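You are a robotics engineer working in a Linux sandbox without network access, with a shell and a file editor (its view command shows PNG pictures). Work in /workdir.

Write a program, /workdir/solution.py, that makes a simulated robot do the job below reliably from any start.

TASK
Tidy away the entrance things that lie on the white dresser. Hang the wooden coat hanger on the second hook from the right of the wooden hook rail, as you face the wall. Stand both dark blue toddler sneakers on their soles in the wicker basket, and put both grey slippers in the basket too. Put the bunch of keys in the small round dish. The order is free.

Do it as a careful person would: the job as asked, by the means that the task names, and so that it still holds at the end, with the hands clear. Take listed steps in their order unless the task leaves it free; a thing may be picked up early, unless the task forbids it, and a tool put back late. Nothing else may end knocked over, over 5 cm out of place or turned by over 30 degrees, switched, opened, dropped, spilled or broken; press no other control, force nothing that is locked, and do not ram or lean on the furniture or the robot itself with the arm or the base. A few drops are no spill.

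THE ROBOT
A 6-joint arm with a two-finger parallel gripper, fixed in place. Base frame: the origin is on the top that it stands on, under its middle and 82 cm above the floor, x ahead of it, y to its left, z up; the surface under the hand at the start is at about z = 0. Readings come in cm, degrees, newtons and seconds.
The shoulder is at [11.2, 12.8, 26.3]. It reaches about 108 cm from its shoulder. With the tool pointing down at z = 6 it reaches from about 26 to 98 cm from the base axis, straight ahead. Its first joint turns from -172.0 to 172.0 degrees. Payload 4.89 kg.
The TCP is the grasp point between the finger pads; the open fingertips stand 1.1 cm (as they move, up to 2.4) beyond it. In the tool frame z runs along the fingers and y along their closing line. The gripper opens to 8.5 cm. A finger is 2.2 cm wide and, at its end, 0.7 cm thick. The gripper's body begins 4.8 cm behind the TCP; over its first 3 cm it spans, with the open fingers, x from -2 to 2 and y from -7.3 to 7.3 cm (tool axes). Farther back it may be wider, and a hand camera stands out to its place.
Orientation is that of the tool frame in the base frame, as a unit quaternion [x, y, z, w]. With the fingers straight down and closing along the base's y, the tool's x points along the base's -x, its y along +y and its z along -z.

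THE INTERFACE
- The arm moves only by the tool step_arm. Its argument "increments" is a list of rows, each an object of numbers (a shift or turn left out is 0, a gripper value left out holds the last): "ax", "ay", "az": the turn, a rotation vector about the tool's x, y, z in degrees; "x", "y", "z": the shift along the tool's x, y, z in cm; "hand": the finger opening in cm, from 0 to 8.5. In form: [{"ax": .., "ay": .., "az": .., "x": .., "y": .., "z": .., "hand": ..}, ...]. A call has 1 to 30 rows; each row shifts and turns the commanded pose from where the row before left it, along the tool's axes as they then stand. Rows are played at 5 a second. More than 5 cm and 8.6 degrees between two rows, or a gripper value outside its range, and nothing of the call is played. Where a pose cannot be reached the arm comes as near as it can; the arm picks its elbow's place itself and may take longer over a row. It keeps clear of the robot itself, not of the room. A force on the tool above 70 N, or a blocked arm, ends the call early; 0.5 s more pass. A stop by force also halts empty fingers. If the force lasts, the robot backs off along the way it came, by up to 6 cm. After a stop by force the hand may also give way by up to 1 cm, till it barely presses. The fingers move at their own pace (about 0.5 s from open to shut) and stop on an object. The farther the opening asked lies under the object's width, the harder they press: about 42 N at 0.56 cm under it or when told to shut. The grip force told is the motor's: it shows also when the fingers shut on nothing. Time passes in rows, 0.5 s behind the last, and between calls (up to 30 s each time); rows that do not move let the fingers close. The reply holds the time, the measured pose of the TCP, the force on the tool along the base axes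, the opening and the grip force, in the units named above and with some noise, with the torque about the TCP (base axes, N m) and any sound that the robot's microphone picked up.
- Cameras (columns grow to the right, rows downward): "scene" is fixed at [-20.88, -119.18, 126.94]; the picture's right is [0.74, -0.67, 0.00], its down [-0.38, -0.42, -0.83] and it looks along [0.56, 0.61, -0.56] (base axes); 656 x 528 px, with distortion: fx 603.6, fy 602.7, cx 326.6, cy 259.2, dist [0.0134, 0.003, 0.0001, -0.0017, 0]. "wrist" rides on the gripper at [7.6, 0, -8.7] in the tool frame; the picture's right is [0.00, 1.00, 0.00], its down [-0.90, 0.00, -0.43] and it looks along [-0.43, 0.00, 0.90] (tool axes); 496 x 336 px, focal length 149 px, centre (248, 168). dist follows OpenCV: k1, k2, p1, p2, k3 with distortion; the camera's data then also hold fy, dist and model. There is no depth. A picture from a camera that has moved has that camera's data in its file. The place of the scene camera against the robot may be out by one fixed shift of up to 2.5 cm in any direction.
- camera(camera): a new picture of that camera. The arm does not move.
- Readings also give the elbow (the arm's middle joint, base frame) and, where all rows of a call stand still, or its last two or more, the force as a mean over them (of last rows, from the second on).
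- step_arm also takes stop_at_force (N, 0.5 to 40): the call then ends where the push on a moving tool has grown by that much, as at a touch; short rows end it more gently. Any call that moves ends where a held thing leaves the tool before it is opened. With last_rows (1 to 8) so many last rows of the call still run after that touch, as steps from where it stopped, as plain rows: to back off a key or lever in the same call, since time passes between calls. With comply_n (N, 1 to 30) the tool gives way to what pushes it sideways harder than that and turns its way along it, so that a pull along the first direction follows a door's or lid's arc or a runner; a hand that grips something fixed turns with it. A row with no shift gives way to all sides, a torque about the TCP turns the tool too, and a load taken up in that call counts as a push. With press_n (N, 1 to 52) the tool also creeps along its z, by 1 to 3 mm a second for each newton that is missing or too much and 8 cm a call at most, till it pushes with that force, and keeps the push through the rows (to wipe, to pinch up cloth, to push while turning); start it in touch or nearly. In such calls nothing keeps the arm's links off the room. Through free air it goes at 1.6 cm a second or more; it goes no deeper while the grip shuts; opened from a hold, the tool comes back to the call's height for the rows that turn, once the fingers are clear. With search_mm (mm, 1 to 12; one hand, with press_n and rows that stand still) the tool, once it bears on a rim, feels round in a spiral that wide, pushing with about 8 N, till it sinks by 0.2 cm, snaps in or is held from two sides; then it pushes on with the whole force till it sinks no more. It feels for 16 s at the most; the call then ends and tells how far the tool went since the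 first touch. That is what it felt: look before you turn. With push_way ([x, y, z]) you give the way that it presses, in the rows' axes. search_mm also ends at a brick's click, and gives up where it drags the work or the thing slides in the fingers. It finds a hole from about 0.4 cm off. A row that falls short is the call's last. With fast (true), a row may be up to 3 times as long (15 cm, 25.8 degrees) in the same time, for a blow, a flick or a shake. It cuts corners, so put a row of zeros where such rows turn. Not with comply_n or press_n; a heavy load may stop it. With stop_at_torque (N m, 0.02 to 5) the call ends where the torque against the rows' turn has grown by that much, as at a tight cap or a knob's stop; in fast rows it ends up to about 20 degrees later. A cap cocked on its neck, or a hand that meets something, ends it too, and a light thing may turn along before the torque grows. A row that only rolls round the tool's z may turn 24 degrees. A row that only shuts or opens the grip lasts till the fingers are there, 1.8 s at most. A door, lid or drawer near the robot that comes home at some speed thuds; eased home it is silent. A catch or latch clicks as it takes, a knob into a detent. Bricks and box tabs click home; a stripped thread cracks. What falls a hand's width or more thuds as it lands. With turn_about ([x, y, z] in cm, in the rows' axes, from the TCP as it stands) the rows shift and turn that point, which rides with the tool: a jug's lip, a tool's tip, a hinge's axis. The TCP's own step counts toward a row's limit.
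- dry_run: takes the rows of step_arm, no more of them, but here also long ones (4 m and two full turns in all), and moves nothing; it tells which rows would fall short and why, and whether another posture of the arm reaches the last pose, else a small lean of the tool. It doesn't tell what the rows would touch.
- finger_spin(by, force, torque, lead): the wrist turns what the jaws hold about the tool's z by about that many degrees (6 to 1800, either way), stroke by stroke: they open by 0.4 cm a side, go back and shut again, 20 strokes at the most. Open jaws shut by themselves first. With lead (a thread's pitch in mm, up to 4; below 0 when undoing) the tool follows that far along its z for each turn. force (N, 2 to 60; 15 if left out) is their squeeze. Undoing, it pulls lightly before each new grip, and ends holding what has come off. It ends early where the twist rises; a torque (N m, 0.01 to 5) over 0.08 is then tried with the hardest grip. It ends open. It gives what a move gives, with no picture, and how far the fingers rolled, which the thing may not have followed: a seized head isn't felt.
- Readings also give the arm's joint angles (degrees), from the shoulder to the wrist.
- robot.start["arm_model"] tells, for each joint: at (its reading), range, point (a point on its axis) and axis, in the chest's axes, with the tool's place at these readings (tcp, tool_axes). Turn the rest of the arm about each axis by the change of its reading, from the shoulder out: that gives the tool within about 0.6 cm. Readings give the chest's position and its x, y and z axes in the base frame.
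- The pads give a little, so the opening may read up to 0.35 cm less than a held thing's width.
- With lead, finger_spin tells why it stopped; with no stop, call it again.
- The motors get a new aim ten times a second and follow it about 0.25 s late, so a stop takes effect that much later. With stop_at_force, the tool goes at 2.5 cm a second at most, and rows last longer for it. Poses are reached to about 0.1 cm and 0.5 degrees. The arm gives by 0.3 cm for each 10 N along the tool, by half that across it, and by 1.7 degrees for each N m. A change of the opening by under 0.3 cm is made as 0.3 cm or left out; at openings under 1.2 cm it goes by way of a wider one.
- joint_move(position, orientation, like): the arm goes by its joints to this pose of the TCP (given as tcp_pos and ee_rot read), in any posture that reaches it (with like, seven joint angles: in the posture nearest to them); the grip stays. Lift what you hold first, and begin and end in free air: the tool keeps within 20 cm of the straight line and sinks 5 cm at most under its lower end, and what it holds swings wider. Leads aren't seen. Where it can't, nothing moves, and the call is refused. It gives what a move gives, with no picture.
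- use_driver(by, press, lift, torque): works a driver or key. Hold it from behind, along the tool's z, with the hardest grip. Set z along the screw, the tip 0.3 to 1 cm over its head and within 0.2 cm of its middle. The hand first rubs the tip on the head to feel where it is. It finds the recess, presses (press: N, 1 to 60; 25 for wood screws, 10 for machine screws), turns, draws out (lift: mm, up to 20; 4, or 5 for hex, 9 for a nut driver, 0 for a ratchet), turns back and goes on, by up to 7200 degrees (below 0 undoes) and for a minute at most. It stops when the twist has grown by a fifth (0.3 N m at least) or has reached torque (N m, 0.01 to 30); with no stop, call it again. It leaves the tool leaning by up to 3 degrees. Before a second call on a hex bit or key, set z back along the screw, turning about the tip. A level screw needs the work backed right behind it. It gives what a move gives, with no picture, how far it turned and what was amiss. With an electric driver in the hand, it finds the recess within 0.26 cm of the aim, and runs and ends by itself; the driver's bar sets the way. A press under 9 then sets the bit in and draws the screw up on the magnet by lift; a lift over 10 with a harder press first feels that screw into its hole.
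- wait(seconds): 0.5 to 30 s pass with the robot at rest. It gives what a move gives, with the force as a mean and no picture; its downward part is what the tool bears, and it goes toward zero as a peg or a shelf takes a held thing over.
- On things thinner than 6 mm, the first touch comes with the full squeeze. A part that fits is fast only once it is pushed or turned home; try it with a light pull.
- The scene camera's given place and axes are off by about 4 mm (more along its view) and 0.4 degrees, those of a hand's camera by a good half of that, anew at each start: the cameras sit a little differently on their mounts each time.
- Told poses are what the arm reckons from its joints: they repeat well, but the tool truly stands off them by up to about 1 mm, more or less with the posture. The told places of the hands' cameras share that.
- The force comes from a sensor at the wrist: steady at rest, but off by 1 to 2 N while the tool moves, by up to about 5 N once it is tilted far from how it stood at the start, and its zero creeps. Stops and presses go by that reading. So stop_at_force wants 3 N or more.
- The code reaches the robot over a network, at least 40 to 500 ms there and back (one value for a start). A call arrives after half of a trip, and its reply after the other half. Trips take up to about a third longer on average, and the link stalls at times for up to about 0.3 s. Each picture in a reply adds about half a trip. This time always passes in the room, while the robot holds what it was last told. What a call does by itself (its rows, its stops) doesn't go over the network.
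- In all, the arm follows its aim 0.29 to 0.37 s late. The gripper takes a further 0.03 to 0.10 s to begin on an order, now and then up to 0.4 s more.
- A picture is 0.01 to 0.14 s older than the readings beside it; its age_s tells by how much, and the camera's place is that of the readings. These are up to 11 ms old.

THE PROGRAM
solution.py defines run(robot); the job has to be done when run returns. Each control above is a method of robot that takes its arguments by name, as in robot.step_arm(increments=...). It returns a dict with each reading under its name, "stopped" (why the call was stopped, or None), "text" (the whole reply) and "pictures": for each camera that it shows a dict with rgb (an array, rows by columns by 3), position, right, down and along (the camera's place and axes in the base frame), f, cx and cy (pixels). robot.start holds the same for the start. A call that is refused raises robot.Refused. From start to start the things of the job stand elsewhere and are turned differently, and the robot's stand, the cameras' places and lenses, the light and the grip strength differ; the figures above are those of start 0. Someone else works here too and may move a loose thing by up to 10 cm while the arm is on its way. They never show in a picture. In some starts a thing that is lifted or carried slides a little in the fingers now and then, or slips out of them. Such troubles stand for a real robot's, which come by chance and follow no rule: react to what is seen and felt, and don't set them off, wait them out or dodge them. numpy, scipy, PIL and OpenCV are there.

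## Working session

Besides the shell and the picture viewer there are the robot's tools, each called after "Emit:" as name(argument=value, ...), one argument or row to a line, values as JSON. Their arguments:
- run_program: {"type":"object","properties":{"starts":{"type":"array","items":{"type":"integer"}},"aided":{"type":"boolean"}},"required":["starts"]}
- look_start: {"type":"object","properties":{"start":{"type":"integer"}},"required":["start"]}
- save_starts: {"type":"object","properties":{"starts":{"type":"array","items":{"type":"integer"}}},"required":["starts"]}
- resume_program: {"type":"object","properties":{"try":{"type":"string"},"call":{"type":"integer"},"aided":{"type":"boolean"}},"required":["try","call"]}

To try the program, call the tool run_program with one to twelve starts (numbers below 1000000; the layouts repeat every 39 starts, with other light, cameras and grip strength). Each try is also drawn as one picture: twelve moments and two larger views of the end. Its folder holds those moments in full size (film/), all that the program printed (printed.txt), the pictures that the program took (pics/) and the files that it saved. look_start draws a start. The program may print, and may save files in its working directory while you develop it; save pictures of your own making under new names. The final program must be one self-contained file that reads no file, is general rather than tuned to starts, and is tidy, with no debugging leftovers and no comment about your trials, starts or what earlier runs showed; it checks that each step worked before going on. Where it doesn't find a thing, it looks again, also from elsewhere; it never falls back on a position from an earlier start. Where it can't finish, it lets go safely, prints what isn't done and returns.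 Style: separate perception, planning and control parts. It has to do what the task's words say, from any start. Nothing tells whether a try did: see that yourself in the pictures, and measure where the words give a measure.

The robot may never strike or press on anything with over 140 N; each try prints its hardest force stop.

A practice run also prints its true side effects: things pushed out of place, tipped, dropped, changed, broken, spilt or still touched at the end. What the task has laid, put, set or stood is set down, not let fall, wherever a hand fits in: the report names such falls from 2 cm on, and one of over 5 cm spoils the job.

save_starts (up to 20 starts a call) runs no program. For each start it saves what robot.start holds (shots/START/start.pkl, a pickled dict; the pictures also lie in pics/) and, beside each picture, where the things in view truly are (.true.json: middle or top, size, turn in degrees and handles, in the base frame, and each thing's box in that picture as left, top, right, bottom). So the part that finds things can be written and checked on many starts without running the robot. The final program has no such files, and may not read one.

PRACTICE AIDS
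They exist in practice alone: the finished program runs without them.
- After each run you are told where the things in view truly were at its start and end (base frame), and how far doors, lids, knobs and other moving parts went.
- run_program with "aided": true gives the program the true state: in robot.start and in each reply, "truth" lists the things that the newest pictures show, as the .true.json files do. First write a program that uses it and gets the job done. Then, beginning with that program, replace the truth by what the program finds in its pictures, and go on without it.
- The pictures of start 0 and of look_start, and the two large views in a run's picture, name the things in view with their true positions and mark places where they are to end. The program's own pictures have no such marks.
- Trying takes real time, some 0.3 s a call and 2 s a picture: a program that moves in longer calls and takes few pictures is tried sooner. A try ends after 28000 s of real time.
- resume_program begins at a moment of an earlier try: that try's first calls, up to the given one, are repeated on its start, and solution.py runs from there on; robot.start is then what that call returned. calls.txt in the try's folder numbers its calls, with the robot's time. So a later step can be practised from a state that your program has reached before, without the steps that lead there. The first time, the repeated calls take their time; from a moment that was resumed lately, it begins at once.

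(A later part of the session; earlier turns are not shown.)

```bash
cd /workdir/dev; cat src/40_planning.py
```

```text
# =============================================================================
# Planning: what is in the way, routes, and where to look, grip and let go
# =============================================================================

ROBOT_STAND = [Box(Pose(), (-16, -19, 0), (19, 14, 10.5)),      # base plate
               Box(Pose(), (-1.5, -7.5, 0), (13.5, 7.5, 33)),   # first joint
               Box(Pose(), (-12, -19, 0), (-4, -11, 85)),       # mast
               Box(Pose(), (-14, -21, 82), (0, -7, 98))]        # mast head
UPPER_ARM_BALLS = np.vstack([[[0, 14, 0, 6.3]], ball_row((0, 13.8, 8), (0, 13.8, 35), 4.8, 5),
                             [[0, 14, UPPER_ARM, 6.3]]])
FOREARM_BALLS = np.vstack([[[0, 2, 0, 6.2]], ball_row((0, 0.7, 8), (0, 0.7, 32), 4.2, 5),
                           ball_row((0, -1.5, FOREARM), (0, 6, FOREARM), 4.3, 3)])
WRIST_BALLS = ball_row((-2.2, 0, 0), (6, 0, 0), 4.3, 3)
FINGER_BALLS = 12                            # the first of hand_balls
CARRYING_HEIGHT = BASKET_HEIGHT + 2.5


def hand_balls(opening):
    """Balls that cover the hand, in the tool frame."""
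    tip, pad = fingertip(opening), opening / 2
    sides = list(itertools.product((-1, 1), (-1, 1)))
    knuckle = (4.7 + 0.13 * opening - 0.004 * opening ** 2 + 0.35, -6.3 - 0.28 * opening)
    balls = [[0.5 * a, b * (pad + 0.65), tip - back, 0.65]
             for back in (0.65, 1.9, 3.2) for a, b in sides]
    for y, z in np.linspace((pad + 2.15, tip - 5.1), knuckle, 3):
        balls += [[a, b * y, z, 1.1] for a, b in sides]
    balls += [[0, 2.2, -8.8, 3.0], [0, -2.2, -8.8, 3.0], [-4, 0, -10.7, 2.1],
              [8.2, 0.6, -10, 2.0], [8.2, -0.6, -10, 2.0], [5.3, 0, -12, 1.2]]
    return np.vstack([balls, ball_row((0, 0, -12.8), (0, 0, -26.5), 4.3, 5)])


def placed(balls, frame):
    return np.c_[frame.world(balls[:, :3]), balls[:, 3]]


def robot_balls(q, tool, opening):
    """Balls that cover what the wrist camera can see of the robot."""
    balls = [placed(hand_balls(opening)[:-8], tool)]
    if q is not None:
        upper, fore = link_frames(q)[:2]
        balls += [placed(UPPER_ARM_BALLS, upper), placed(FOREARM_BALLS, fore)]
    return np.vstack(balls)


def lowest(balls):
    return float((balls[:, 2] - balls[:, 3]).min())


def ball_gap(some, others):
    spans = cdist(some[:, :3], others[:, :3]) - some[:, 3:] - others[:, 3]
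    return float(spans.min(initial=np.inf))


def box_gap(balls, boxes):
    return min([float((box.distance(balls[:, :3]) - balls[:, 3]).min()) for box in boxes],
               default=np.inf)


@dataclass
class Obstacles:
    """What the robot has to keep off, besides itself and the dresser's top."""
    boxes: list = field(default_factory=list)
    balls: np.ndarray = field(default_factory=lambda: np.zeros((0, 4)))

    def gap(self, balls):
        return min(box_gap(balls, self.boxes), ball_gap(balls, self.balls))

    def clearance(self, q, opening, load=None):
        """The least gap of the robot, with its load, to anything."""
        upper, fore, wrist, tool = link_frames(q)
        upper, fore = placed(UPPER_ARM_BALLS, upper), placed(FOREARM_BALLS, fore)
        wrist, hand = placed(WRIST_BALLS, wrist), placed(hand_balls(opening), tool)
        arm = np.vstack([upper[3:], fore, wrist, hand[FINGER_BALLS:]])
        front = hand if load is None else np.vstack([hand, placed(load, tool)])
        every = np.vstack([upper[3:], fore, wrist, front])
        return min(self.gap(every), lowest(arm),
                   box_gap(every, ROBOT_STAND), ball_gap(np.vstack([wrist, front]), upper),
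                   ball_gap(front, fore[:6]), ball_gap(front, fore[6:]) + 0.8, wrist_gap(q))

    def clearance_along(self, poses, opening, load=None):
        """The least gap, or spare reach, over tool poses that follow each other."""
        path = joints_along(poses)
        if path is None:
            return -np.inf
        return min(min(self.clearance(q, opening, load), spare_reach(q)) for q in path)


def wall_boxes(wall, with_fittings=True):
    """The wall, and the layer before it in which hooks and cupboards stand out."""
    boxes = [Box(wall, (-200, 0, -10), (200, 50, 250))]
    if with_fittings:
        boxes.append(Box(wall, (-200, -11.5, 36), (200, 0, 80)))
    return boxes


def basket_walls(basket):
    walls = []
    for turn in range(4):
        out, half = BASKET_INSIDE[turn % 2], BASKET_OUTSIDE[1 - turn % 2]
        foot = basket @ Pose(R=rot_z(90 * turn)) @ Pose((out, 0, 0), rot_y(BASKET_FLARE))
        walls.append(Box(foot, (0, -half, 0), (1.5, half, BASKET_HEIGHT + 0.2)))
    return walls


def near_obstacles(scene, *without):
    """For work close to the dresser, each thing counts with its own shape."""
    things = [sighting.balls for sighting in scene.sightings(*without)]
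    return Obstacles(wall_boxes(scene.wall) + basket_walls(scene.basket.pose),
                     np.vstack([scene.clutter, *things]))


def travel_obstacles(scene, held=None):
    """For free travel, all that lies on the dresser counts as one layer of clutter."""
    if scene.wall is None:
        return Obstacles()
    clutter = Box(Pose(), (-200, -200, -10), (200, 200, CLUTTER_HEIGHT))
    basket = Box(scene.basket.pose, (*-BASKET_OUTSIDE, 0), (*BASKET_OUTSIDE, BASKET_HEIGHT))
    obstacles = Obstacles(wall_boxes(scene.wall) + [clutter, basket] + scene.keep_out)
    if scene.hanger.sighting and held is not scene.hanger:
        obstacles.balls = scene.hanger.sighting.balls
    return obstacles


def plan_route(start, goal, obstacles, opening, load=None):
    """Joint angles to pass through from start to goal, or None if no way is clear."""
    def gap(q):
        return obstacles.clearance(q, opening, load)

    def clear(a, b):
        steps = np.linspace(a, b, 2 + int(np.abs(b - a) @ (0.4, 0.4, 0.3, 0.15, 0.15, 0.15)))
        near_end = np.minimum(np.abs(steps - start).max(1), np.abs(steps - goal).max(1)) < 12
        return all(gap(q) >= (end_margin if near else margin) for q, near in zip(steps, near_end))

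    def shifted(q, inward, rise):
        tool = tool_at(q)
        return joints_for(tool.moved(rise * UP - inward * heading(bearing(tool.p - SHOULDER))))

    ends = min(gap(start), gap(goal))
    margin, end_margin = np.clip(ends - 0.3, 0.8, 2.0), min(ends - 0.3, 2.0)
    routes = [[start, goal]]
    for inward, rise in [(0, 6), (0, 12), (8, 8), (8, 18), (18, 0), (18, 12), (-10, 12), (30, 10)]:
        a, b = shifted(start, inward, rise), shifted(goal, inward, rise)
        routes += [[start, *via, goal] for via in ([a], [b], [a, b])
                   if all(q is not None for q in via)]
    for swing, lift, bend in itertools.product((0, -25, 25, -50, 50), (5, 25), (105, 75)):
        hub = (start + goal) / 2
        hub[:5] = hub[0] + swing, lift, bend, lift + bend, 90
        routes.append([start, hub, goal])
        routes.append([start, np.r_[hub[:5], start[5]], np.r_[hub[:5], goal[5]], goal])
    routes.sort(key=lambda r: np.sum(np.abs(np.diff(r, axis=0)) @ (1, 1, 0.7, 0.3, 0.3, 0.1)))
    return next((r for r in routes if all(map(clear, r, r[1:]))), None)


def plan_rise(tool, load):
    """Where the tool has to go for its load to clear the basket; None if it need not or cannot."""
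    lack = CARRYING_HEIGHT - lowest(placed(load, tool))
    inward = heading(bearing(SHOULDER - tool.p))
    goals = (tool.moved(lack * UP + nearer * inward) for nearer in range(0, 13, 2) if lack > 1.5)
    return next((goal for goal in goals if (path := joints_along(tool.line_to(goal)))
                 and spare_reach(path[-1]) > 1), None)


def plan_look(target, toward, distance, obstacles, now, wide=None):
    """A tool pose whose camera sees target from about that direction and distance.

    The target comes to lie in the part of the picture that the hand leaves free,
    and the picture's long side along the direction wide, if one is given.
    """
    toward = unit(toward)
    side = unit(np.cross(toward, UP if abs(toward[2]) < 0.9 else (1, 0, 0)))
    base = np.c_[side, np.cross(toward, side), toward]
    options = []
    for tilt in range(0, 61, 10):
        for way, roll, scale in itertools.product(range(0, 360 if tilt else 1, 45),
                                                  range(0, 360, 30), (1, 1.25, 1.55)):
            axes = base @ rot_z(way) @ rot_x(tilt) @ rot_z(roll - way)
            pose = Pose(target - axes @ (LENS + (0, 0, distance * scale)), axes)
            q = joints_for(pose)
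            if q is not None:
                effort = np.abs(q - now) @ (0.05, 0.05, 0.05, 0.05, 0.05, 0.08)
                askew = 0 if wide is None else 50 * (1 - (axes[:, 1] @ wide) ** 2)
                options.append((askew + tilt + 60 * (scale - 1) + effort, q, pose))
    options.sort(key=lambda option: option[0])
    return next((pose for _, q, pose in options
                 if obstacles.clearance(q, FULL_OPENING) > 2.5), None)


@dataclass
class Grasp:
    """Where the tool takes a thing, how wide it opens, and where it comes from."""
    tool: Pose
    opening: float
    hover: Pose
    near: Pose
    slide: np.ndarray = None         # for a thing that is only drawn along: by how much

    @staticmethod
    def at(tool, opening, run=7.0):
        return Grasp(tool, opening, tool.back(run).moved((13 - run) * UP), tool.back(run))

    def carried(self, motion):
        """The same grasp of the thing after it has made a motion."""
        return replace(self, tool=motion @ self.tool, hover=motion @ self.hover,
                       near=motion @ self.near)

    def clearance(self, obstacles, enough):
        gap = obstacles.clearance_along([self.tool], self.opening)
        if gap < enough:
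            return gap
        poses = [self.hover, *self.near.line_to(self.tool, 4)]
        return obstacles.clearance_along(poses, self.opening)


@dataclass
class Drop:
    """Where the tool sets a thing down, and where it comes from."""
    tool: Pose
    hover: Pose


def best_of(options, clearance_of, enough, least=0.0):
    """The cheapest (cost, option) that is clear enough, else the best trade of both.

    clearance_of takes an option and the gap under which it is of no interest.
    """
    chosen, value = None, -np.inf
    for cost, option in sorted(options, key=lambda pair: pair[0]):
        wanted = max(least, (value + cost) / 30)
        if wanted >= enough:
            break
        gap = clearance_of(option, wanted)
        if gap >= wanted:
            chosen, value = option, 30 * min(gap, enough) - cost
    return chosen


def best_grasp(options, make, obstacles, enough, least=0.0):
    option = best_of(options, lambda o, gap: make(*o).clearance(obstacles, gap), enough, least)
    return None if option is None else make(*option)


def low_grasp(point, yaw, pitch, opening, lean=0.0):
    """A grasp whose open fingertips reach down to the height of the point."""
    low_corner = FINGER_HALF_WIDTH * abs(sin(pitch)) + opening / 2 * abs(sin(lean))
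    tips = Pose(np.add(point, low_corner * UP), tool_axes(yaw, pitch, lean))
    return Grasp.at(tips.back(fingertip(opening)), opening, run=5.0)


def spare_places(wall, margin):
    """Places on the dresser in easy reach, by a margin farther from its edge than the robot."""
    area = Box(wall, (-30, wall.local(SHOULDER)[1] + margin, 0), (60, -24, 0))
    return [place for place in area.floor(3).reshape(-1, 3) if 42 < apart(place, SHOULDER) < 82]


# ---- Shoes ------------------------------------------------------------------

def roll_of(shoe):
    """How far a shoe is rolled about its length."""
    return bearing((shoe.R[2, 2], shoe.R[2, 1]))


def plan_shoe_grasp(sighting, obstacles):
    """Take a shoe across its waist, tilting only as far as room and reach ask."""
    kind, shoe = sighting.kind, sighting.pose
    roll = roll_of(shoe)
    square = (roll + 45) % 90 - 45                   # the lean at which the pads lie flat on it
    if abs(roll) < 45:
        places = [(x, 0, 4.0 if kind is SNEAKER else 3.6) for x in (-1.5, -2.5, -3.8)]
    else:                                            # shallow, to leave its lower edge free
        places = [(x, sin(roll) * (kind is SNEAKER), 2.1) for x in (1.2, 2.6)]
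    options = []
    for flip, place, skew, (opening, aside), pitch, lean in itertools.product(
            (0, 180), places, (0, -7, 7), ((7.2, 0), (6.2, 0), (7.8, 1.1), (7.8, -1.1)),
            (0, 12, 24, 36, -12, -24), (0, 8, -8, 16, -16, 24, -24, 32, -32)):
        askew = abs(lean - square * cos(flip))
        cost = (10 * (flip > 0) + 5 * places.index(place) + abs(skew) + 8 * (opening != 7.2)
                + 0.5 * abs(pitch) + 1.2 * askew)
        options.append((cost, (flip, place, skew, opening, aside, pitch, lean)))

    def grasp(flip, place, skew, opening, aside, pitch, lean):
        point = shoe.world(place) + aside * heading(shoe.yaw + 90)
        low_corner = fingertip(4) + (opening / 2 + 0.7) * abs(sin(lean)) + 0.4 * abs(sin(pitch))
        point[2] = max(point[2], sighting.floor + low_corner + 0.5)
        return Grasp.at(Pose(point, tool_axes(shoe.yaw + flip + skew, pitch, lean)), opening)

    return best_grasp(options, grasp, obstacles, enough=1.2, least=-0.3)


def plan_shoe_drop(load, now, frame, spots, obstacles, most_tilt, leans):
    """Set a held shoe down across a frame's x, on one of its spots: (cost, x, y).

    Beside a wall the hand only has room if it leans away, and the shoe with it.
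    Of equally good ways, the one nearest to the tool's pose now is taken.
    """
    kind, hold, width = load.kind, load.hold, load.free_opening
    balls, corners = load.balls, hold.world(kind.corners)
    middle = hold.world(kind.corners.mean(0) * UP)
    toe_turn, here = bearing(tool_axes(0) @ hold.R[:, 0]), frame.local(now.world(middle))
    options = []
    for toe, lean, pitch in itertools.product((90, -90), range(-leans, leans + 1, 4),
                                              range(-36, 37, 6)):
        axes = frame.R @ tool_axes(toe - toe_turn, pitch, lean)
        shoe = Pose(R=axes @ hold.R)
        slope = np.degrees(np.arcsin(abs(shoe.R[2, 0])))
        if shoe.tilt <= most_tilt and slope < 20:
            cost = (1.5 if kind is SNEAKER else 0.3) * abs(roll_of(shoe)) + 1.5 * slope \
                + 0.2 * abs(lean) + 0.1 * abs(pitch) + 0.15 * now.gap(Pose(R=axes))[1]
            options += [(cost + extra + 0.8 * np.hypot(x - here[0], y - here[1]), (axes, x, y))
                        for extra, x, y in spots]

    def drop(axes, x, y):
        spot = frame.world((x, y, 0)) - axes @ middle
        spot[2] = frame.p[2] - (corners @ axes.T)[:, 2].min()
        return Drop(Pose(spot, axes), Pose(spot + (BASKET_HEIGHT + 2.0) * UP, axes))

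    def clearance(option, wanted):
        d = drop(*option)
        gap = obstacles.clearance_along([d.tool], width)
        if gap < wanted:
            return gap
        return min(gap, obstacles.clearance_along(d.hover.line_to(d.tool), width - 1, balls) + 0.4)

    option = best_of(options, clearance, enough=0.7, least=-0.6)
    return None if option is None else drop(*option)


def plan_shoe_in_basket(load, now, basket, obstacles):
    """Slippers go to the basket's ends; that leaves its middle for the sneakers to stand in."""
    if load.kind is SLIPPER:
        slots, most_tilt = (10.8, 10.4, 9.6, 8.5, 6.5, 4.0, 0.0), 180
    else:
        slots, most_tilt = (3.75, 4.3, 3.2, 5.2, 2.2, 0.0, 6.5, 8.0), 16
    spots = [(12 * abs(slot - slots[0]) + 5 * abs(across), side * slot, across)
             for slot in slots for side in (1, -1) for across in (0, 0.8, -0.8)]
    floor = basket.moved(BASKET_FLOOR * UP)
    return plan_shoe_drop(load, now, floor, spots, obstacles, most_tilt, leans=28)


def plan_shoe_aside(load, now, wall, obstacles):
    """Stand a shoe on a free part of the dresser, so nearly upright that it rolls onto its sole."""
    place = max(spare_places(wall, 2), key=lambda p: obstacles.gap(np.array([[*p[:2], 3, 0]])))
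    frame = Pose(place, rot_z(bearing(place - SHOULDER)))
    spots = [(abs(x) + abs(y), x, y) for x in (0, -5, 5) for y in (0, -5, 5)]
    return plan_shoe_drop(load, now, frame, spots, obstacles, most_tilt=180, leans=56)


# ---- The hanger -------------------------------------------------------------

HANGER_OPENING = 6.3

# The way of the loop's middle onto a hook, in the hook's frame, and how far the
# hanger's foot is swung out from the wall, so that its wood clears the lower prong.
THREADING = np.array([[0.0, -16.0, 70.4, 26], [0.0, -9.7, 70.4, 26], [0.0, -8.2, 69.5, 26],
                      [0.2, -7.0, 68.1, 26], [0.5, -6.25, 66.5, 26], [0.6, -5.5, 65.2, 23],
                      [0.5, -4.9, 64.3, 14]])


def plan_threading(hook, hold, obstacles, skews=(0, 4, -4, 8, -8, 12, -12)):
    """Tool poses that bring a held hanger before the bare wall, to the hook and onto it.

    The hanger is turned a little askew to the wall if the arm asks for that.
    """
    def path(skew):
        return [hanger_at(hook, hold.R[2, 2] > 0, *step, skew) @ hold.inverse()
                for step in (THREADING[0] - (0, 2, 12, 0), *THREADING)]

    skew = best_of([(abs(skew), skew) for skew in skews],
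                   lambda skew, _: obstacles.clearance_along(path(skew), HANGER_OPENING),
                   enough=1.2, least=0.3)
    return None if skew is None else path(skew)


def plan_hanger_grasp(sighting, obstacles, hook, at_wall):
    """Take an arm of the hanger near its middle, so that the hand can also hang it up."""
    hanger = sighting.pose
    faces = [face for face in (hanger, hanger @ HANGER_OVERTURNED) if face.tilt < 120]
    options = [(4 * (out - 6.5) + abs(pitch) + 2 * abs(lean), (face, side * out, pitch, lean))
               for face, side, out, pitch, lean in itertools.product(
                   faces, (-1, 1), (6.5, 7.5, 9, 10.5), range(-40, 41, 4), (0, 5, -5, 10, -10))]

    def grasp(face, out, pitch, lean):
        point = hanger_arm(out) * (1, 1, 0)
        deeper = np.clip(face.world(point)[2] - 2.0, 0, 1.0)         # where there is room under it
        point[2] = (fingertip(3.5) - fingertip(HANGER_OPENING)) * cos(pitch) - deeper - 0.05
        inward = HANGER_SLOPE if out < 0 else 180 - HANGER_SLOPE
        return low_grasp(point, inward, pitch, HANGER_OPENING, lean).carried(face)

    def clearance(option, wanted):
        g = grasp(*option)
        gap = g.clearance(obstacles, wanted)
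        if gap < wanted or plan_threading(hook, g.tool.inverse() @ hanger, at_wall, (0, 4, -4)):
            return gap
        return -np.inf

    option = best_of(options, clearance, enough=1.2)
    return None if option is None else grasp(*option)


def plan_hanger_aside(grasp, hold, wall, obstacles):
    """The same grasp with the hanger flat on a free place, well within reach, if there is one."""
    face = grasp.tool @ (hold if hold.R[2, 2] < 0 else hold @ HANGER_OVERTURNED)
    options = [(abs(apart(place, SHOULDER) - 75) + 0.3 * abs(turn),
                Pose(place, wall.R @ rot_z(turn)))
               for place in spare_places(wall, 12) for turn in (0, 25, -25)]

    def room(place, wanted):
        gap = obstacles.gap(placed(HANGER.balls, place))
        if gap < wanted:
            return gap
        return min(gap, grasp.carried(place @ face.inverse()).clearance(obstacles, 0) + 1.5)

    place = best_of(options, room, enough=3.0, least=1.5)
    return grasp if place is None else grasp.carried(place @ face.inverse())


# ---- The keys ---------------------------------------------------------------

def plan_keys_pinch(sighting, obstacles):
    """Pinch the flat keys between their ring and an upper key's tip; that takes an upright hand."""
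    options = [(0.2 * abs(angle) + 2 * pitch, (angle, side, pitch))
               for angle, side, pitch in itertools.product(KEY_FAN[1:], (90, -90), (0, 4))]

    def grasp(angle, side, pitch):
        middle = sighting.pose.world(KEY_RING + (KEY_LENGTH - KEY_RING_RADIUS) / 2 * heading(angle))
        yaw = sighting.pose.yaw + angle + side
        return low_grasp((*middle[:2], 0), yaw, pitch, FULL_OPENING)

    return best_grasp(options, grasp, obstacles, enough=1.0, least=0.2)


def plan_keys_slide(sighting, obstacles, wall):
    """Press the shut fingers on the keys and draw them to where they can be pinched.

    They go no nearer to the dresser's front edge than they, or the robot, already are.
    """
    keys = sighting.pose
    inward = bearing(SHOULDER - keys.p)
    front = min(wall.local(keys.p)[1], wall.local(SHOULDER)[1])

    def room(shift, wanted):
        end = replace(sighting, pose=keys.moved(shift))
        if wall.local(end.pose.p)[1] < front or plan_keys_pinch(end, obstacles) is None:
            return -np.inf
        start = obstacles.gap(sighting.balls)
        way = min(obstacles.gap(placed(sighting.balls, Pose(share * shift)))
                  for share in np.linspace(0.2, 1, 9))
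        return way if way < start - 0.1 else max(way, 1.0)

    shifts = [(length + 0.1 * abs(turn), length * heading(inward + turn))
              for length in range(4, 32, 2) for turn in range(-75, 76, 15)
              if apart(keys.p + length * heading(inward + turn), SHOULDER) < 88]
    shift = best_of(shifts, room, enough=1.5, least=0.2)
    if shift is None:
        return None

    def press(turn, pitch):
        axes = tool_axes(inward + 180 + turn, pitch)
        edge = (-FINGER_HALF_WIDTH * np.sign(pitch), 0, fingertip(0))
        heads = keys.world((-0.6, 0.4, KEYS_HEIGHT))
        return Grasp.at(Pose(heads - axes @ edge, axes), 0.0, run=4.0)

    def clearance(option, wanted):
        return min(press(*option).carried(Pose(share * shift)).clearance(obstacles, wanted)
                   for share in (0, 0.5, 1))

    options = [(pitch + 0.1 * abs(turn), (turn, pitch))
               for pitch in range(5, 61, 5) for turn in range(-40, 41, 5)]
    option = best_of(options, clearance, enough=1.0)
    return None if option is None else replace(press(*option), slide=shift)


def plan_keys_grasp(sighting, obstacles, wall):
    return plan_keys_pinch(sighting, obstacles) or plan_keys_slide(sighting, obstacles, wall)


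def plan_keys_drop(dish, load, joints, obstacles):
    """Lower the keys over the dish's middle till the opened fingertips are just over its side."""
    outward, width = bearing(dish.p - SHOULDER), load.free_opening
    middle = load.hold.world((-0.1, 0, 0.35))
    tips = block((-FINGER_HALF_WIDTH, FINGER_HALF_WIDTH), (-width / 2 - 0.7, width / 2 + 0.7),
                 (fingertip(width - 1),))

    def drop(turn, pitch):
        axes = tool_axes(outward + turn, pitch)
        reach = (tips - middle) @ axes.T
        side = np.interp(np.hypot(reach[:, 0], reach[:, 1]), (DISH_FLOOR_RADIUS, DISH_RADIUS),
                         (DISH_FLOOR, DISH_HEIGHT))
        tool = Pose(dish.p + (side - reach[:, 2]).max() * UP - axes @ middle, axes)
        return Drop(tool, tool.back(4).moved(8 * UP))

    def clearance(option, wanted):
        d = drop(*option)
        q = joints_for(d.tool, slack=-2)
        if q is None or abs(q[5] - joints[5]) > 165:             # the wrist would have to unwind
            return -np.inf
        return obstacles.clearance_along(d.hover.line_to(d.tool, 3), width)

    yaw = tool_at(joints).yaw
    options = [(pitch + 0.02 * abs(wrap(outward + turn - yaw)), (turn, pitch))
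               for pitch in range(0, 61, 3) for turn in range(-180, 180, 5 if pitch else 20)]
    option = best_of(options, clearance, enough=1.0)
    return None if option is None else drop(*option)


def plan_keys_carry(load, now, drop, obstacles):
    """Tool poses that take the keys to above their drop, no higher than the dish's rim asks.

    They are only held by the fingertips, so they are kept close over the bare dresser.
    """
    height = DISH_HEIGHT + 0.4 - lowest(placed(load.balls, Pose(R=drop.tool.R)))
    start, end = (Pose((*pose.p[:2], height), pose.R) for pose in (now, drop.tool))
    aside = heading(bearing(end.p - start.p) + 90)

    def path(detour, turned):
        corner = Pose(start.toward(end, 0.5).p + detour * aside, start.toward(end, turned).R)
        return [*start.line_to(corner, 7)[:-1], *corner.line_to(end, 7)]

    options = [(2 * abs(detour) - turned, (detour, turned))
               for detour in range(-15, 16, 3) for turned in (0.5, 1)]
    option = best_of(options, lambda o, _: obstacles.clearance_along(path(*o), load.free_opening,
                                                                     load.balls), 3.0, least=0.5)
    return None if option is None else path(*option)
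```

```bash
cd /workdir/dev; cat src/50_control.py; sed -n 1,270p src/60_job.py
```

```text
# =============================================================================
# Control: moving the arm and the fingers
# =============================================================================

class Trouble(Exception):
    """A step could not be done as planned."""


class OutOfReach(Trouble):
    """The arm could not get to a pose."""


class Arm:
    """The robot's controls in terms of tool poses."""

    MAX_ROWS = 30
    WARY_FORCE = 20                          # after a bump, it feels its way with this force

    def __init__(self, robot):
        self.robot = robot
        self._read(robot.start)
        self.aim = self.pose                 # the commanded pose
        self.bumps = 0

    def _read(self, reply):
        self.pose = Pose(reply["tcp_pos"], Rotation.from_quat(reply["ee_rot"]).as_matrix())
        self.joints = np.delete(np.array(reply["joint angles"], float), 2)
        self.opening = float(reply["gripper_width"])
        self.squeeze = float(reply["gripper_force"])
        self.force = np.array(reply["contact_force"], float)
        self.stopped = reply["stopped"] or ""

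    def _play(self, poses, opening=None, touch=None):
        """One call through the poses.  True if it ran to its end."""
        rows = []
        for before, after in zip([self.aim, *poses], poses):
            steps = [*before.local(after.p), *before.turn_to(after)]
            rows.append(dict(zip(("x", "y", "z", "ax", "ay", "az"), map(float, steps))))
            if opening is not None:
                rows[-1]["hand"] = float(np.clip(opening, 0, FULL_OPENING))
        options = {"stop_at_force": touch or self.WARY_FORCE} if touch or self.bumps else {}
        try:
            self._read(self.robot.step_arm(increments=rows, **options))
        except self.robot.Refused as refusal:
            raise Trouble(f"a move was refused ({refusal})") from None
        distance, angle = self.pose.gap(poses[-1])
        arrived = not self.stopped and distance < 1.0 and angle < 3.0
        self.aim = poses[-1] if arrived else self.pose
        if "blocked" in self.stopped or ("limit" if touch else "force") in self.stopped:
            self.bumps += 1
            raise Trouble("the arm bumped into something")
        return arrived

    def _follow(self, path, step, opening=None, touch=None):
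        """Follow closely spaced poses, starting and ending gently."""
        gaps = np.array([a.gap(b) for a, b in zip(path, path[1:])])
        marks = np.r_[0, np.cumsum((gaps / (step, min(8.0, 2.5 * step))).max(1) + 1e-9)]
        calls = int(np.ceil(marks[-1] / (self.MAX_ROWS - 3)))
        length = marks[-1] / calls
        count = int(np.ceil(length + 2)) if length > 1 else 1
        pace = np.minimum(1, np.minimum(np.arange(1, count + 1), np.arange(count, 0, -1)) / 3)
        for call in range(calls):
            at = np.interp(length * (call + np.cumsum(pace) / pace.sum()), marks, range(len(path)))
            index = np.minimum(at.astype(int), len(path) - 2)
            poses = [path[i].toward(path[i + 1], a - i) for i, a in zip(index, at)]
            if not self._play(poses, opening, touch):
                return False
        return True

    def straight(self, goal, step=2.0, touch=None, opening=None):
        """Move in a straight line; with touch, stop at that force.  True on arrival."""
        if joints_along(self.aim.line_to(goal, 9), slack=3) is None:
            raise OutOfReach("a straight move leads out of reach")
        return self._follow([self.aim, goal], step, opening, touch)

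    def through(self, poses, step=2.0):
        """Move through closely spaced poses.  True on arrival."""
        return self._follow([self.aim, *poses], step)

    def along(self, route, goal, step=4.0, opening=None):
        """Move through a route of joint angles to the goal.  True on arrival."""
        path = [self.aim]
        for a, b in zip(route, route[1:]):
            path += map(tool_at, np.linspace(a, b, 2 + int(np.abs(b - a).max() / 2))[1:])
        path[-1] = goal
        return self._follow(path, step, opening)

    def fingers(self, opening):
        return self._play([self.aim] * 2, opening)

    def release(self, opening):
        """Open the fingers; if one is underneath, it stays where it is."""
        across = self.aim.R[:, 1] * np.sign(self.aim.R[2, 1])
        if across[2] > sin(40):
            self._play([self.aim.moved(across * (opening - self.opening) / 2)] * 2, opening)
        if not self.fingers(opening):
            self.fingers(opening)

    def pinch_flat(self, tool):
        """Shut on something thin, with the fingertips gliding over the dresser."""
        self.straight(tool.moved(-UP), step=0.5, touch=4)
        tips, opening = self.pose.back(-fingertip(self.opening)).moved(0.02 * UP), self.opening
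        while opening > 4.5 and self.squeeze < 6:
            opening -= 0.45
            self._play([tips.back(fingertip(opening))] * 2, opening)
        self.fingers(self.opening - 0.6)

    def holds(self):
        return self.opening > 0.8 and self.squeeze > 4

    def rest(self, seconds):
        self._read(self.robot.wait(seconds=seconds))

    def picture(self):
        return self.robot.camera(camera="wrist")["pictures"]["wrist"]



# =============================================================================
# The job: look, plan, act and check, step by step
# =============================================================================

ROUNDS, TRIES = 4, 3                         # rounds over all things, tries for each in a round
BUMPS = 4                                    # in all


class Unsafe(Exception):
    """It would not be safe to go on."""


@dataclass
class Load:
    """What the hand holds: its pose in the tool frame, and the grasp that would put it back."""
    thing: Thing
    hold: Pose
    grasp: Grasp
    free_opening: float

    def __post_init__(self):
        self.first_hold = self.hold

    @property
    def kind(self):
        return self.thing.sighting.kind

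    @property
    def balls(self):
        return placed(self.kind.balls, self.hold)


class Tidier:
    """Does the job with an arm, in a scene."""

    def __init__(self, robot):
        self.arm, self.scene = Arm(robot), Scene()
        self.load = None
        self.way_out = []                    # the poses that lead the hand back into free air

    # ---- Moving ---------------------------------------------------------------

    @property
    def obstacles(self):
        return travel_obstacles(self.scene, self.load and self.load.thing)

    def check_load(self):
        if self.load and not self.arm.holds():
            thing, self.load = self.load.thing, None
            thing.expect_at(Pose((*self.arm.pose.p[:2], 0), thing.pose.R))
            thing.handled = True
            raise Trouble(f"the {thing.name} slipped out of the fingers")

    def move(self, goal, **how):
        """Go to a pose in a straight line.  True on arrival."""
        arrived = self.arm.straight(goal, **how)
        self.check_load()
        return arrived

    def withdraw(self):
        """Take the way out, also past a stop as the fingers come off something."""
        while self.way_out:
            with suppress(OutOfReach):
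                if not self.move(self.way_out[0]):
                    self.move(self.way_out[0])
            del self.way_out[0]

    def travel(self, goal, opening=None):
        """Go to a pose by a route through free air."""
        arm = self.arm
        self.withdraw()
        for _ in range(3):
            target = joints_for(goal, slack=3)
            route = None if target is None else plan_route(
                arm.joints, target, self.obstacles, max(arm.opening, opening or 0),
                self.load and self.load.balls)
            if route is None:
                raise OutOfReach("no clear route")
            arrived = arm.along(route, goal, opening=opening)
            self.check_load()
            if arrived:
                return
        raise OutOfReach("the arm did not arrive")

    # ---- Looking --------------------------------------------------------------

    def view(self, picture=None, past_load=False):
        arm = self.arm
        balls = robot_balls(arm.joints, arm.pose, arm.opening)
        if past_load and self.load:
            balls = np.vstack([balls, placed(self.load.balls, arm.pose)])
        return View(picture or arm.picture(), balls)

    def look(self, target, toward, distance, wide=False):
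        """A view of a target from about that distance, and direction in the wall's frame."""
        axes = self.scene.wall.R
        for further in (0, 6, 14):
            pose = plan_look(np.asarray(target, float), axes @ toward, distance + further,
                             self.obstacles, self.arm.joints, axes[:, 0] if wide else None)
            with suppress(OutOfReach):
                if pose is not None:
                    self.travel(pose, None if self.load else FULL_OPENING)
                    break
        return self.view(past_load=True)

    def look_into_basket(self):
        views = [self.look(self.scene.basket.pose.p, -UP, 44 if self.load else 35, wide=True)]
        self.scene.follow_basket(views)
        return views

    def find_basket(self):
        """Look about from the start pose, which is high above everything."""
        home, views = self.arm.joints, [self.view(self.arm.robot.start["pictures"]["wrist"])]
        for swing in (0, 50, -50, 100, -100):
            for roll in (-70, 70):
                with suppress(OutOfReach):
                    self.travel(tool_at(np.clip(home + (swing, 0, 0, 0, 0, roll), *JOINT_RANGE.T)))
                    views.append(self.view())
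            for basket in search(BASKET, views, around(SHOULDER, 110)):
                if basket.convincing():
                    if basket.pose.local(SHOULDER)[1] > 0:
                        basket.pose = basket.pose @ Pose(R=rot_z(180))
                    self.scene.basket.sighting = basket
                    return
        raise Trouble("the basket was not found")

    def find_wall(self):
        """Find the rail on the wall behind the basket, and measure the hook from close by."""
        scene = self.scene
        scene.wall = scene.basket.pose @ RAIL_FROM_BASKET
        for along in (0, -25, 25):
            views = [self.look(scene.wall.world((along, -2, 65)), (0, 1, -0.25), 38, wide=True)]
            rail = find_rail(views, scene.wall @ Pose((along, 0, 0)))
            if rail.convincing():
                break
        else:
            raise Trouble("the hook rail was not found")
        scene.wall = rail.pose
        self.measure_hook(views, (-0.5 * np.sign(scene.hook.local(SHOULDER)[0]),))

    def measure_hook(self, views, slants):
        scene = self.scene
        views = views + [self.look(scene.hook.world((0, -4, 65)), (slant, 1, -0.1), 26, wide=True)
                         for slant in slants]
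        scene.wall = measure_wall(views, scene.wall)

    def survey(self, shift=0.0):
        """Look all over the dresser."""
        spots = (-10, -58), (18, -60), (46, -58), (46, -28), (18, -28), (-10, -30)
        targets = self.scene.wall.world([(x + shift, y, 0) for x, y in spots])
        self.scene.take_stock([self.look(target, -UP, 42, wide=True) for target in targets])

    def find(self, thing):
        """Look for a thing: where it was, also from the sides, and then everywhere."""
        if thing.sighting:
            views = []
            for toward in (-UP, (0.4, 0.2, -1), (-0.4, 0.2, -1)):
                views.append(self.look((*thing.pose.p[:2], 0), toward, 32))
                if self.scene.follow(thing, views, reach=26):
                    return
            if not thing.handled:
                self.scene.mirages.append(thing.sighting)
        thing.sighting = None
        for shift in (-8, 8):
            self.survey(shift)
            if thing.sighting:
                return
        raise Trouble(f"no sign of the {thing.name}")

    def see_load(self, view):
        """Measure how the load sits in the fingers."""
        load, tool = self.load, self.arm.pose
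        if load.kind is HANGER:
            seen = see_held_hanger(view, tool, load.hold, load.first_hold)
        else:
            seen = see_held_shoe(load.kind.squashed(load.hold.R[1], self.arm.opening),
                                 view, tool, load.hold)
        if seen.convincing(0.8):
            load.hold = tool.inverse() @ seen.pose

    # ---- Picking up and letting go ----------------------------------------------

    def reach_for(self, thing, plan):
        """Bring the fingers close to a thing, following it if it is moved.  Gives the grasp."""
        for _ in range(5):
            planned_at, grasp = thing.pose, plan(thing.sighting, near_obstacles(self.scene, thing))
            if grasp is None:
                raise Trouble(f"no way to take the {thing.name}")
            self.travel(grasp.hover, grasp.opening)
            found = self.scene.follow(thing, [self.view()])
            if found and np.less(planned_at.gap(thing.pose), (1.0, 8)).all():
                self.way_out = [grasp.hover]
                self.move(grasp.carried(thing.pose @ planned_at.inverse()).near)
                if self.scene.confirm(thing, self.view()):
                    self.way_out = [self.arm.aim, grasp.hover]
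                    return grasp.carried(thing.pose @ planned_at.inverse())
                self.withdraw()
                found = self.scene.follow(thing, [self.view()])
            if not found:
                self.find(thing)
        raise Trouble(f"the {thing.name} did not stay in place")

    def pick(self, thing, plan):
        """Take a thing between the fingers and lift it."""
        grasp = self.reach_for(thing, plan)
        self.move(grasp.tool, step=1.0, touch=5)
        if self.arm.pose.gap(grasp.tool)[0] > 0.7 or not self.scene.confirm(thing, self.view()):
            raise Trouble(f"the fingers did not get round the {thing.name}")
        self.arm.fingers(1.0)
        self.lift(thing, grasp, max(self.arm.opening + 1.1, 5.4), CARRYING_HEIGHT)
        for _ in range(3):                   # it may hang lower than it was taken
            self.see_load(self.view())
            rise = plan_rise(self.arm.aim, self.load.balls)
            if rise is None:
                return
            self.move(rise)

    def lift(self, thing, grasp, free_opening, height):
        tool = self.arm.pose
        if not self.arm.holds():
            self.arm.fingers(grasp.opening)
            raise Trouble(f"the fingers missed the {thing.name}")
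        hold = tool.inverse() @ thing.pose
        if thing in self.scene.shoes and thing.pose.tilt < 20:
            hold.p[1] -= hold.world(3 * UP)[1]                   # the fingers have centred it
        self.load = Load(thing, hold, grasp, min(free_opening, FULL_OPENING))
        rise = tool.moved((height - thing.sighting.floor) * UP)
        obstacles = near_obstacles(self.scene, thing)
        if obstacles.clearance_along(rise.line_to(tool), self.arm.opening) > -0.3:
            self.way_out = [rise]
        else:
            self.way_out = [tool.moved(UP), grasp.near.moved(UP), grasp.hover]
        self.withdraw()
        thing.expect_at(self.arm.pose @ hold)

    def set_down(self, drop, below, firmly):
        """Lower the load till it touches, let go and draw the hand back.

        If it touches early, it is pushed on firmly, which levels it if it hangs askew.
        """
        def short():
            return self.arm.pose.p[2] - drop.tool.p[2]

        self.way_out = [drop.hover]
        self.move(drop.tool.moved(-below * UP), step=0.6, touch=6)
        if 1.0 < short() < 6:
            self.move(drop.tool, step=0.5, touch=firmly)
        if short() > 4.2:
            raise Trouble(f"something is in the way of the {self.load.thing.name}")
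        load = self.load
        self.let_go()
        if load.kind.soft_width:
            self.shake_off(load)
        self.withdraw()

    def shake_off(self, load, rise=4.5):
        """A soft thing may cling to a pad; a new grip that opens slowly frees it."""
        low = self.arm.aim
        if len(self.way_out) > 1:                                # the hand leaves sideways
            return
        for _ in range(3):
            self.move(low.moved(rise * UP))
            if not came_along(load.thing.sighting, self.view(), rise):
                return
            self.move(low.moved(-0.5 * UP), step=0.6, touch=6)
            for opening in (1.0, 3.2, 3.6, 4.0, 4.4, load.free_opening):
                self.arm.fingers(opening)
```

```bash
cd /workdir/dev; sed -n 271,540p src/60_job.py
```

```text
    def let_go(self):
        load, self.load = self.load, None
        load.thing.expect_at(self.arm.pose @ load.hold)
        load.thing.handled = True
        self.arm.release(load.free_opening)
        if abs(self.arm.pose.R[2, 1]) > sin(40):                 # a finger is under the thing
            self.way_out.insert(0, self.arm.pose.back(6))

    def put_back(self):
        """Lay the load down where it was taken, or on the place chosen for that."""
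        grasp = self.load.grasp
        if apart(self.arm.aim.p, grasp.tool.p) > 6:
            self.travel(plan_rise(grasp.hover, self.load.balls) or grasp.hover)
        self.way_out = [grasp.near, grasp.hover]
        if self.move(grasp.near, touch=7):
            self.move(grasp.tool.moved(-0.3 * UP), step=0.6, touch=6)
        self.let_go()

    def put_down(self):
        """Lay the load down right under the hand."""
        self.way_out = [self.arm.aim]
        self.move(Pose((*self.arm.aim.p[:2], 2), self.arm.aim.R), touch=7)
        self.let_go()

    # ---- The shoes ----------------------------------------------------------------

    def stow_shoe(self, shoe):
        scene = self.scene
        self.pick(shoe, plan_shoe_grasp)

        def plan():
            return plan_shoe_in_basket(self.load, self.arm.pose, scene.basket.pose,
                                       near_obstacles(scene, shoe))

        drop = plan()
        for turn in range(4):
            if drop is None:
                break
            self.travel(drop.hover)
            picture = self.arm.picture()
            self.see_load(self.view(picture))
            if turn == 0 and not scene.confirm_basket(self.view(picture, past_load=True)):
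                self.look_into_basket()
            drop = plan()
            if drop and np.less(drop.hover.gap(self.arm.pose), (2.5, 15)).all():
                self.move(drop.hover)
                self.set_down(drop, below=1.8, firmly=10)
                return
        self.stand_aside()

    def stand_aside(self):
        """Stand the held shoe on a free part of the dresser, to take it anew."""
        thing = self.load.thing
        drop = plan_shoe_aside(self.load, self.arm.pose, self.scene.wall,
                               near_obstacles(self.scene, thing))
        if drop is None:
            raise Trouble(f"no place for the {thing.name}")
        self.travel(drop.hover)
        self.set_down(drop, below=1.8, firmly=10)

    def check_shoe(self, shoe):
        scene, views = self.scene, self.look_into_basket()
        if not (shoe.sighting and scene.in_basket(shoe.sighting)
                and scene.follow(shoe, views, reach=8) and scene.is_stowed(shoe)):
            for other in scene.shoes:        # they may have been pushed about
                if other is not shoe and other.sighting and scene.in_basket(other.sighting):
                    scene.follow(other, views, reach=8)
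            self.find(shoe)
        return scene.is_stowed(shoe)

    # ---- The hanger -----------------------------------------------------------------

    def hang_hanger(self, hanger):
        if hanger.handled:                   # a try has failed, so make sure of the hook
            self.measure_hook([], (-0.6, 0, 0.6))
        hook, at_wall = self.scene.hook, Obstacles(wall_boxes(self.scene.wall, with_fittings=False))
        self.pick(hanger, partial(plan_hanger_grasp, hook=hook, at_wall=at_wall))
        load = self.load
        load.free_opening = HANGER_OPENING
        load.grasp = plan_hanger_aside(load.grasp, load.first_hold, self.scene.wall,
                                       near_obstacles(self.scene, hanger))
        if load.first_hold.gap(load.hold)[1] > 25 and not hanger.handled:
            raise Trouble("the hanger has sagged in the fingers")
        if not any(self.thread_hanger(hook, at_wall) for _ in range(TRIES)):
            raise Trouble("the hanger's loop did not come to rest on the hook")
        self.way_out = [self.arm.pose.back(4), self.arm.pose.back(12)]
        self.let_go()
        self.withdraw()

    def thread_hanger(self, hook, at_wall):
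        """Lead the hanger's loop over the hook and lower it.  True if the hook bears it."""
        def plan():
            found = plan_threading(hook, self.load.hold, at_wall)
            if found is None:
                raise Trouble("the hanger sits too crookedly in the fingers")
            return found

        path = plan()
        for stage in (0, 1, 1, 1):           # till two looks agree on how it sits in the fingers
            self.travel(path[stage])
            self.see_load(self.view())
            path = plan()
            if np.less(path[1].gap(self.arm.pose), (2.5, 10)).all():
                break
        path = path[1:]
        for index, pose in enumerate([*path, path[-1].moved(-1.8 * UP)]):
            how = {"step": 1.0} if index < 2 else {"step": 0.4, "touch": 4}
            if not self.move(pose, **how):
                return self.arm.pose.gap(path[-1])[0] < 1.9
            self.way_out.insert(0, pose)
        return False

    def check_hanger(self, hanger):
        hook = self.scene.hook
        for slant in (0, 0.5, -0.5) if hanger.handled else ():
            view = self.look(hook.world((0, -4, 58)), (slant, 1, -0.15), 30, wide=True)
            hanging = find_hanging([view], hook)
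            if hanging:
                hanger.sighting = hanging
                return True
        if not (hanger.handled and hanger.sighting and self.find_fallen_hanger(hanger)):
            self.find(hanger)
        return False

    def find_fallen_hanger(self, hanger):
        """It may stand or lean on something, so look from high up and from several sides."""
        scene = self.scene
        x, y, _ = scene.wall.local(hanger.pose.p)
        place = Pose(scene.wall.world((x, min(y, -16), 0)))
        hanger.expect_at(place)
        scene.keep_out = [Box(place, (-28, -28, 0), (28, 28, 33))]
        away = np.sign(x - scene.wall.local(SHOULDER)[0])
        views = [self.look(place.world(10 * UP), (away * across, ahead, -1), 40, wide=True)
                 for across, ahead in ((0, 0.1), (1.1, 0.1), (0.9, 1.1), (-0.3, 0.9))]
        scene.keep_out = []
        scene.follow_basket(views)
        if not scene.follow(hanger, views, reach=36):
            hanger.sighting = None
        return hanger.sighting is not None

    # ---- The keys -------------------------------------------------------------------

    def put_keys_in_dish(self, keys):
        dish = self.scene.dish
        self.find(dish)
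        self.pick_keys(keys)
        self.carry_keys(stop_short=9)
        self.scene.follow(dish, [self.view(past_load=True)])
        self.set_down(self.carry_keys(), below=0, firmly=4)

    def carry_keys(self, stop_short=0.0):
        """Carry the keys toward the dish.  Gives their drop."""
        scene, load = self.scene, self.load
        obstacles = near_obstacles(scene, scene.keys, scene.dish)
        drop = plan_keys_drop(scene.dish.pose, load, self.arm.joints, obstacles)
        if drop is None:
            raise Trouble("no way to the dish")
        path = plan_keys_carry(load, self.arm.aim, drop, obstacles)
        if path is None:
            self.way_out = [Pose((*self.arm.aim.p[:2], drop.hover.p[2]), self.arm.aim.R)]
            self.travel(drop.hover)
        else:
            ahead = [pose for pose in path[1:] if apart(pose.p, drop.tool.p) >= stop_short]
            self.arm.through([path[0], *ahead])
            self.check_load()
        return drop

    def pick_keys(self, keys):
        """Draw the keys into reach if need be, pinch them and lift them."""
        for _ in range(5):
            grasp = self.reach_for(keys, partial(plan_keys_grasp, wall=self.scene.wall))
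            self.move(grasp.tool.moved(1.5 * UP), step=1.0, touch=5)
            if not self.scene.confirm(keys, self.view()):
                self.find(keys)
            elif grasp.slide is not None:
                self.slide_keys(keys, grasp)
            else:
                self.arm.pinch_flat(grasp.tool)
                self.lift(keys, grasp, self.arm.opening + 0.9, DISH_HEIGHT)
                return
        raise Trouble("the keys could not be brought into reach")

    def slide_keys(self, keys, grasp):
        self.move(grasp.tool.moved(-0.8 * UP), step=0.5, touch=4)
        pressed = self.arm.pose.moved(-0.25 * UP)
        self.move(pressed)
        self.move(pressed.moved(grasp.slide), step=1.0)
        self.way_out = [self.arm.pose.moved(2 * UP), grasp.hover.moved(grasp.slide)]
        self.withdraw()
        keys.expect_at(keys.pose.moved(grasp.slide))
        if not self.scene.follow(keys, [self.view()], reach=np.linalg.norm(grasp.slide) + 6):
            self.find(keys)

    def check_keys(self, keys):
        scene = self.scene
        if keys.handled and scene.dish.sighting:
            for toward in (-UP, (-0.4, 0.2, -1)):
                views = [self.look(scene.dish.pose.p, toward, 20)]
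                scene.follow(scene.dish, views)
                if scene.keys_are_in_dish(views):
                    return True
        self.find(keys)
        return False

    # ---- The whole ------------------------------------------------------------------

    @contextmanager
    def recovering(self):
        """After trouble, go on with the hand empty and in free air."""
        try:
            yield
        except Trouble as trouble:
            print(f"Trouble: {trouble}.")
            self.recover()

    def recover(self):
        for unload in (self.put_back, self.put_back, self.put_down):
            with suppress(Trouble):
                self.check_load()
                if self.load:
                    unload()
        with suppress(Trouble):
            self.withdraw()
        if self.load or self.arm.bumps >= BUMPS:
            raise Unsafe
        self.arm.rest(1.0)

    def work_on(self, thing, step, check):
        """Do a step and check it, a few times if need be, as long as the thing is found."""
        for _ in range(TRIES):
            if thing.sighting:
                with self.recovering():
                    step(thing)
            if self.inspect(thing, check) or thing.sighting is None:
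                return

    def inspect(self, thing, check):
        thing.done = False
        with self.recovering():
            thing.done = check(thing)
        return thing.done

    def tidy(self):
        scene = self.scene
        chores = [*[(shoe, self.stow_shoe, self.check_shoe) for shoe in scene.shoes],
                  (scene.hanger, self.hang_hanger, self.check_hanger),
                  (scene.keys, self.put_keys_in_dish, self.check_keys)]
        self.find_basket()
        self.find_wall()
        self.survey()
        for _ in range(ROUNDS):
            scene.mirages.clear()
            for thing, step, check in chores:
                if not thing.done:
                    self.work_on(thing, step, check)
            if all(self.inspect(thing, check) for thing, _, check in reversed(chores)):
                return


def run(robot):
    tidier = Tidier(robot)
    with suppress(Unsafe), tidier.recovering():
        tidier.tidy()
    scene = tidier.scene
    left = [thing.name for thing in scene.loose if not thing.done and thing is not scene.dish]
    print("Not done: " + ", ".join(left) + "." if left else "Everything is tidied away.")
```

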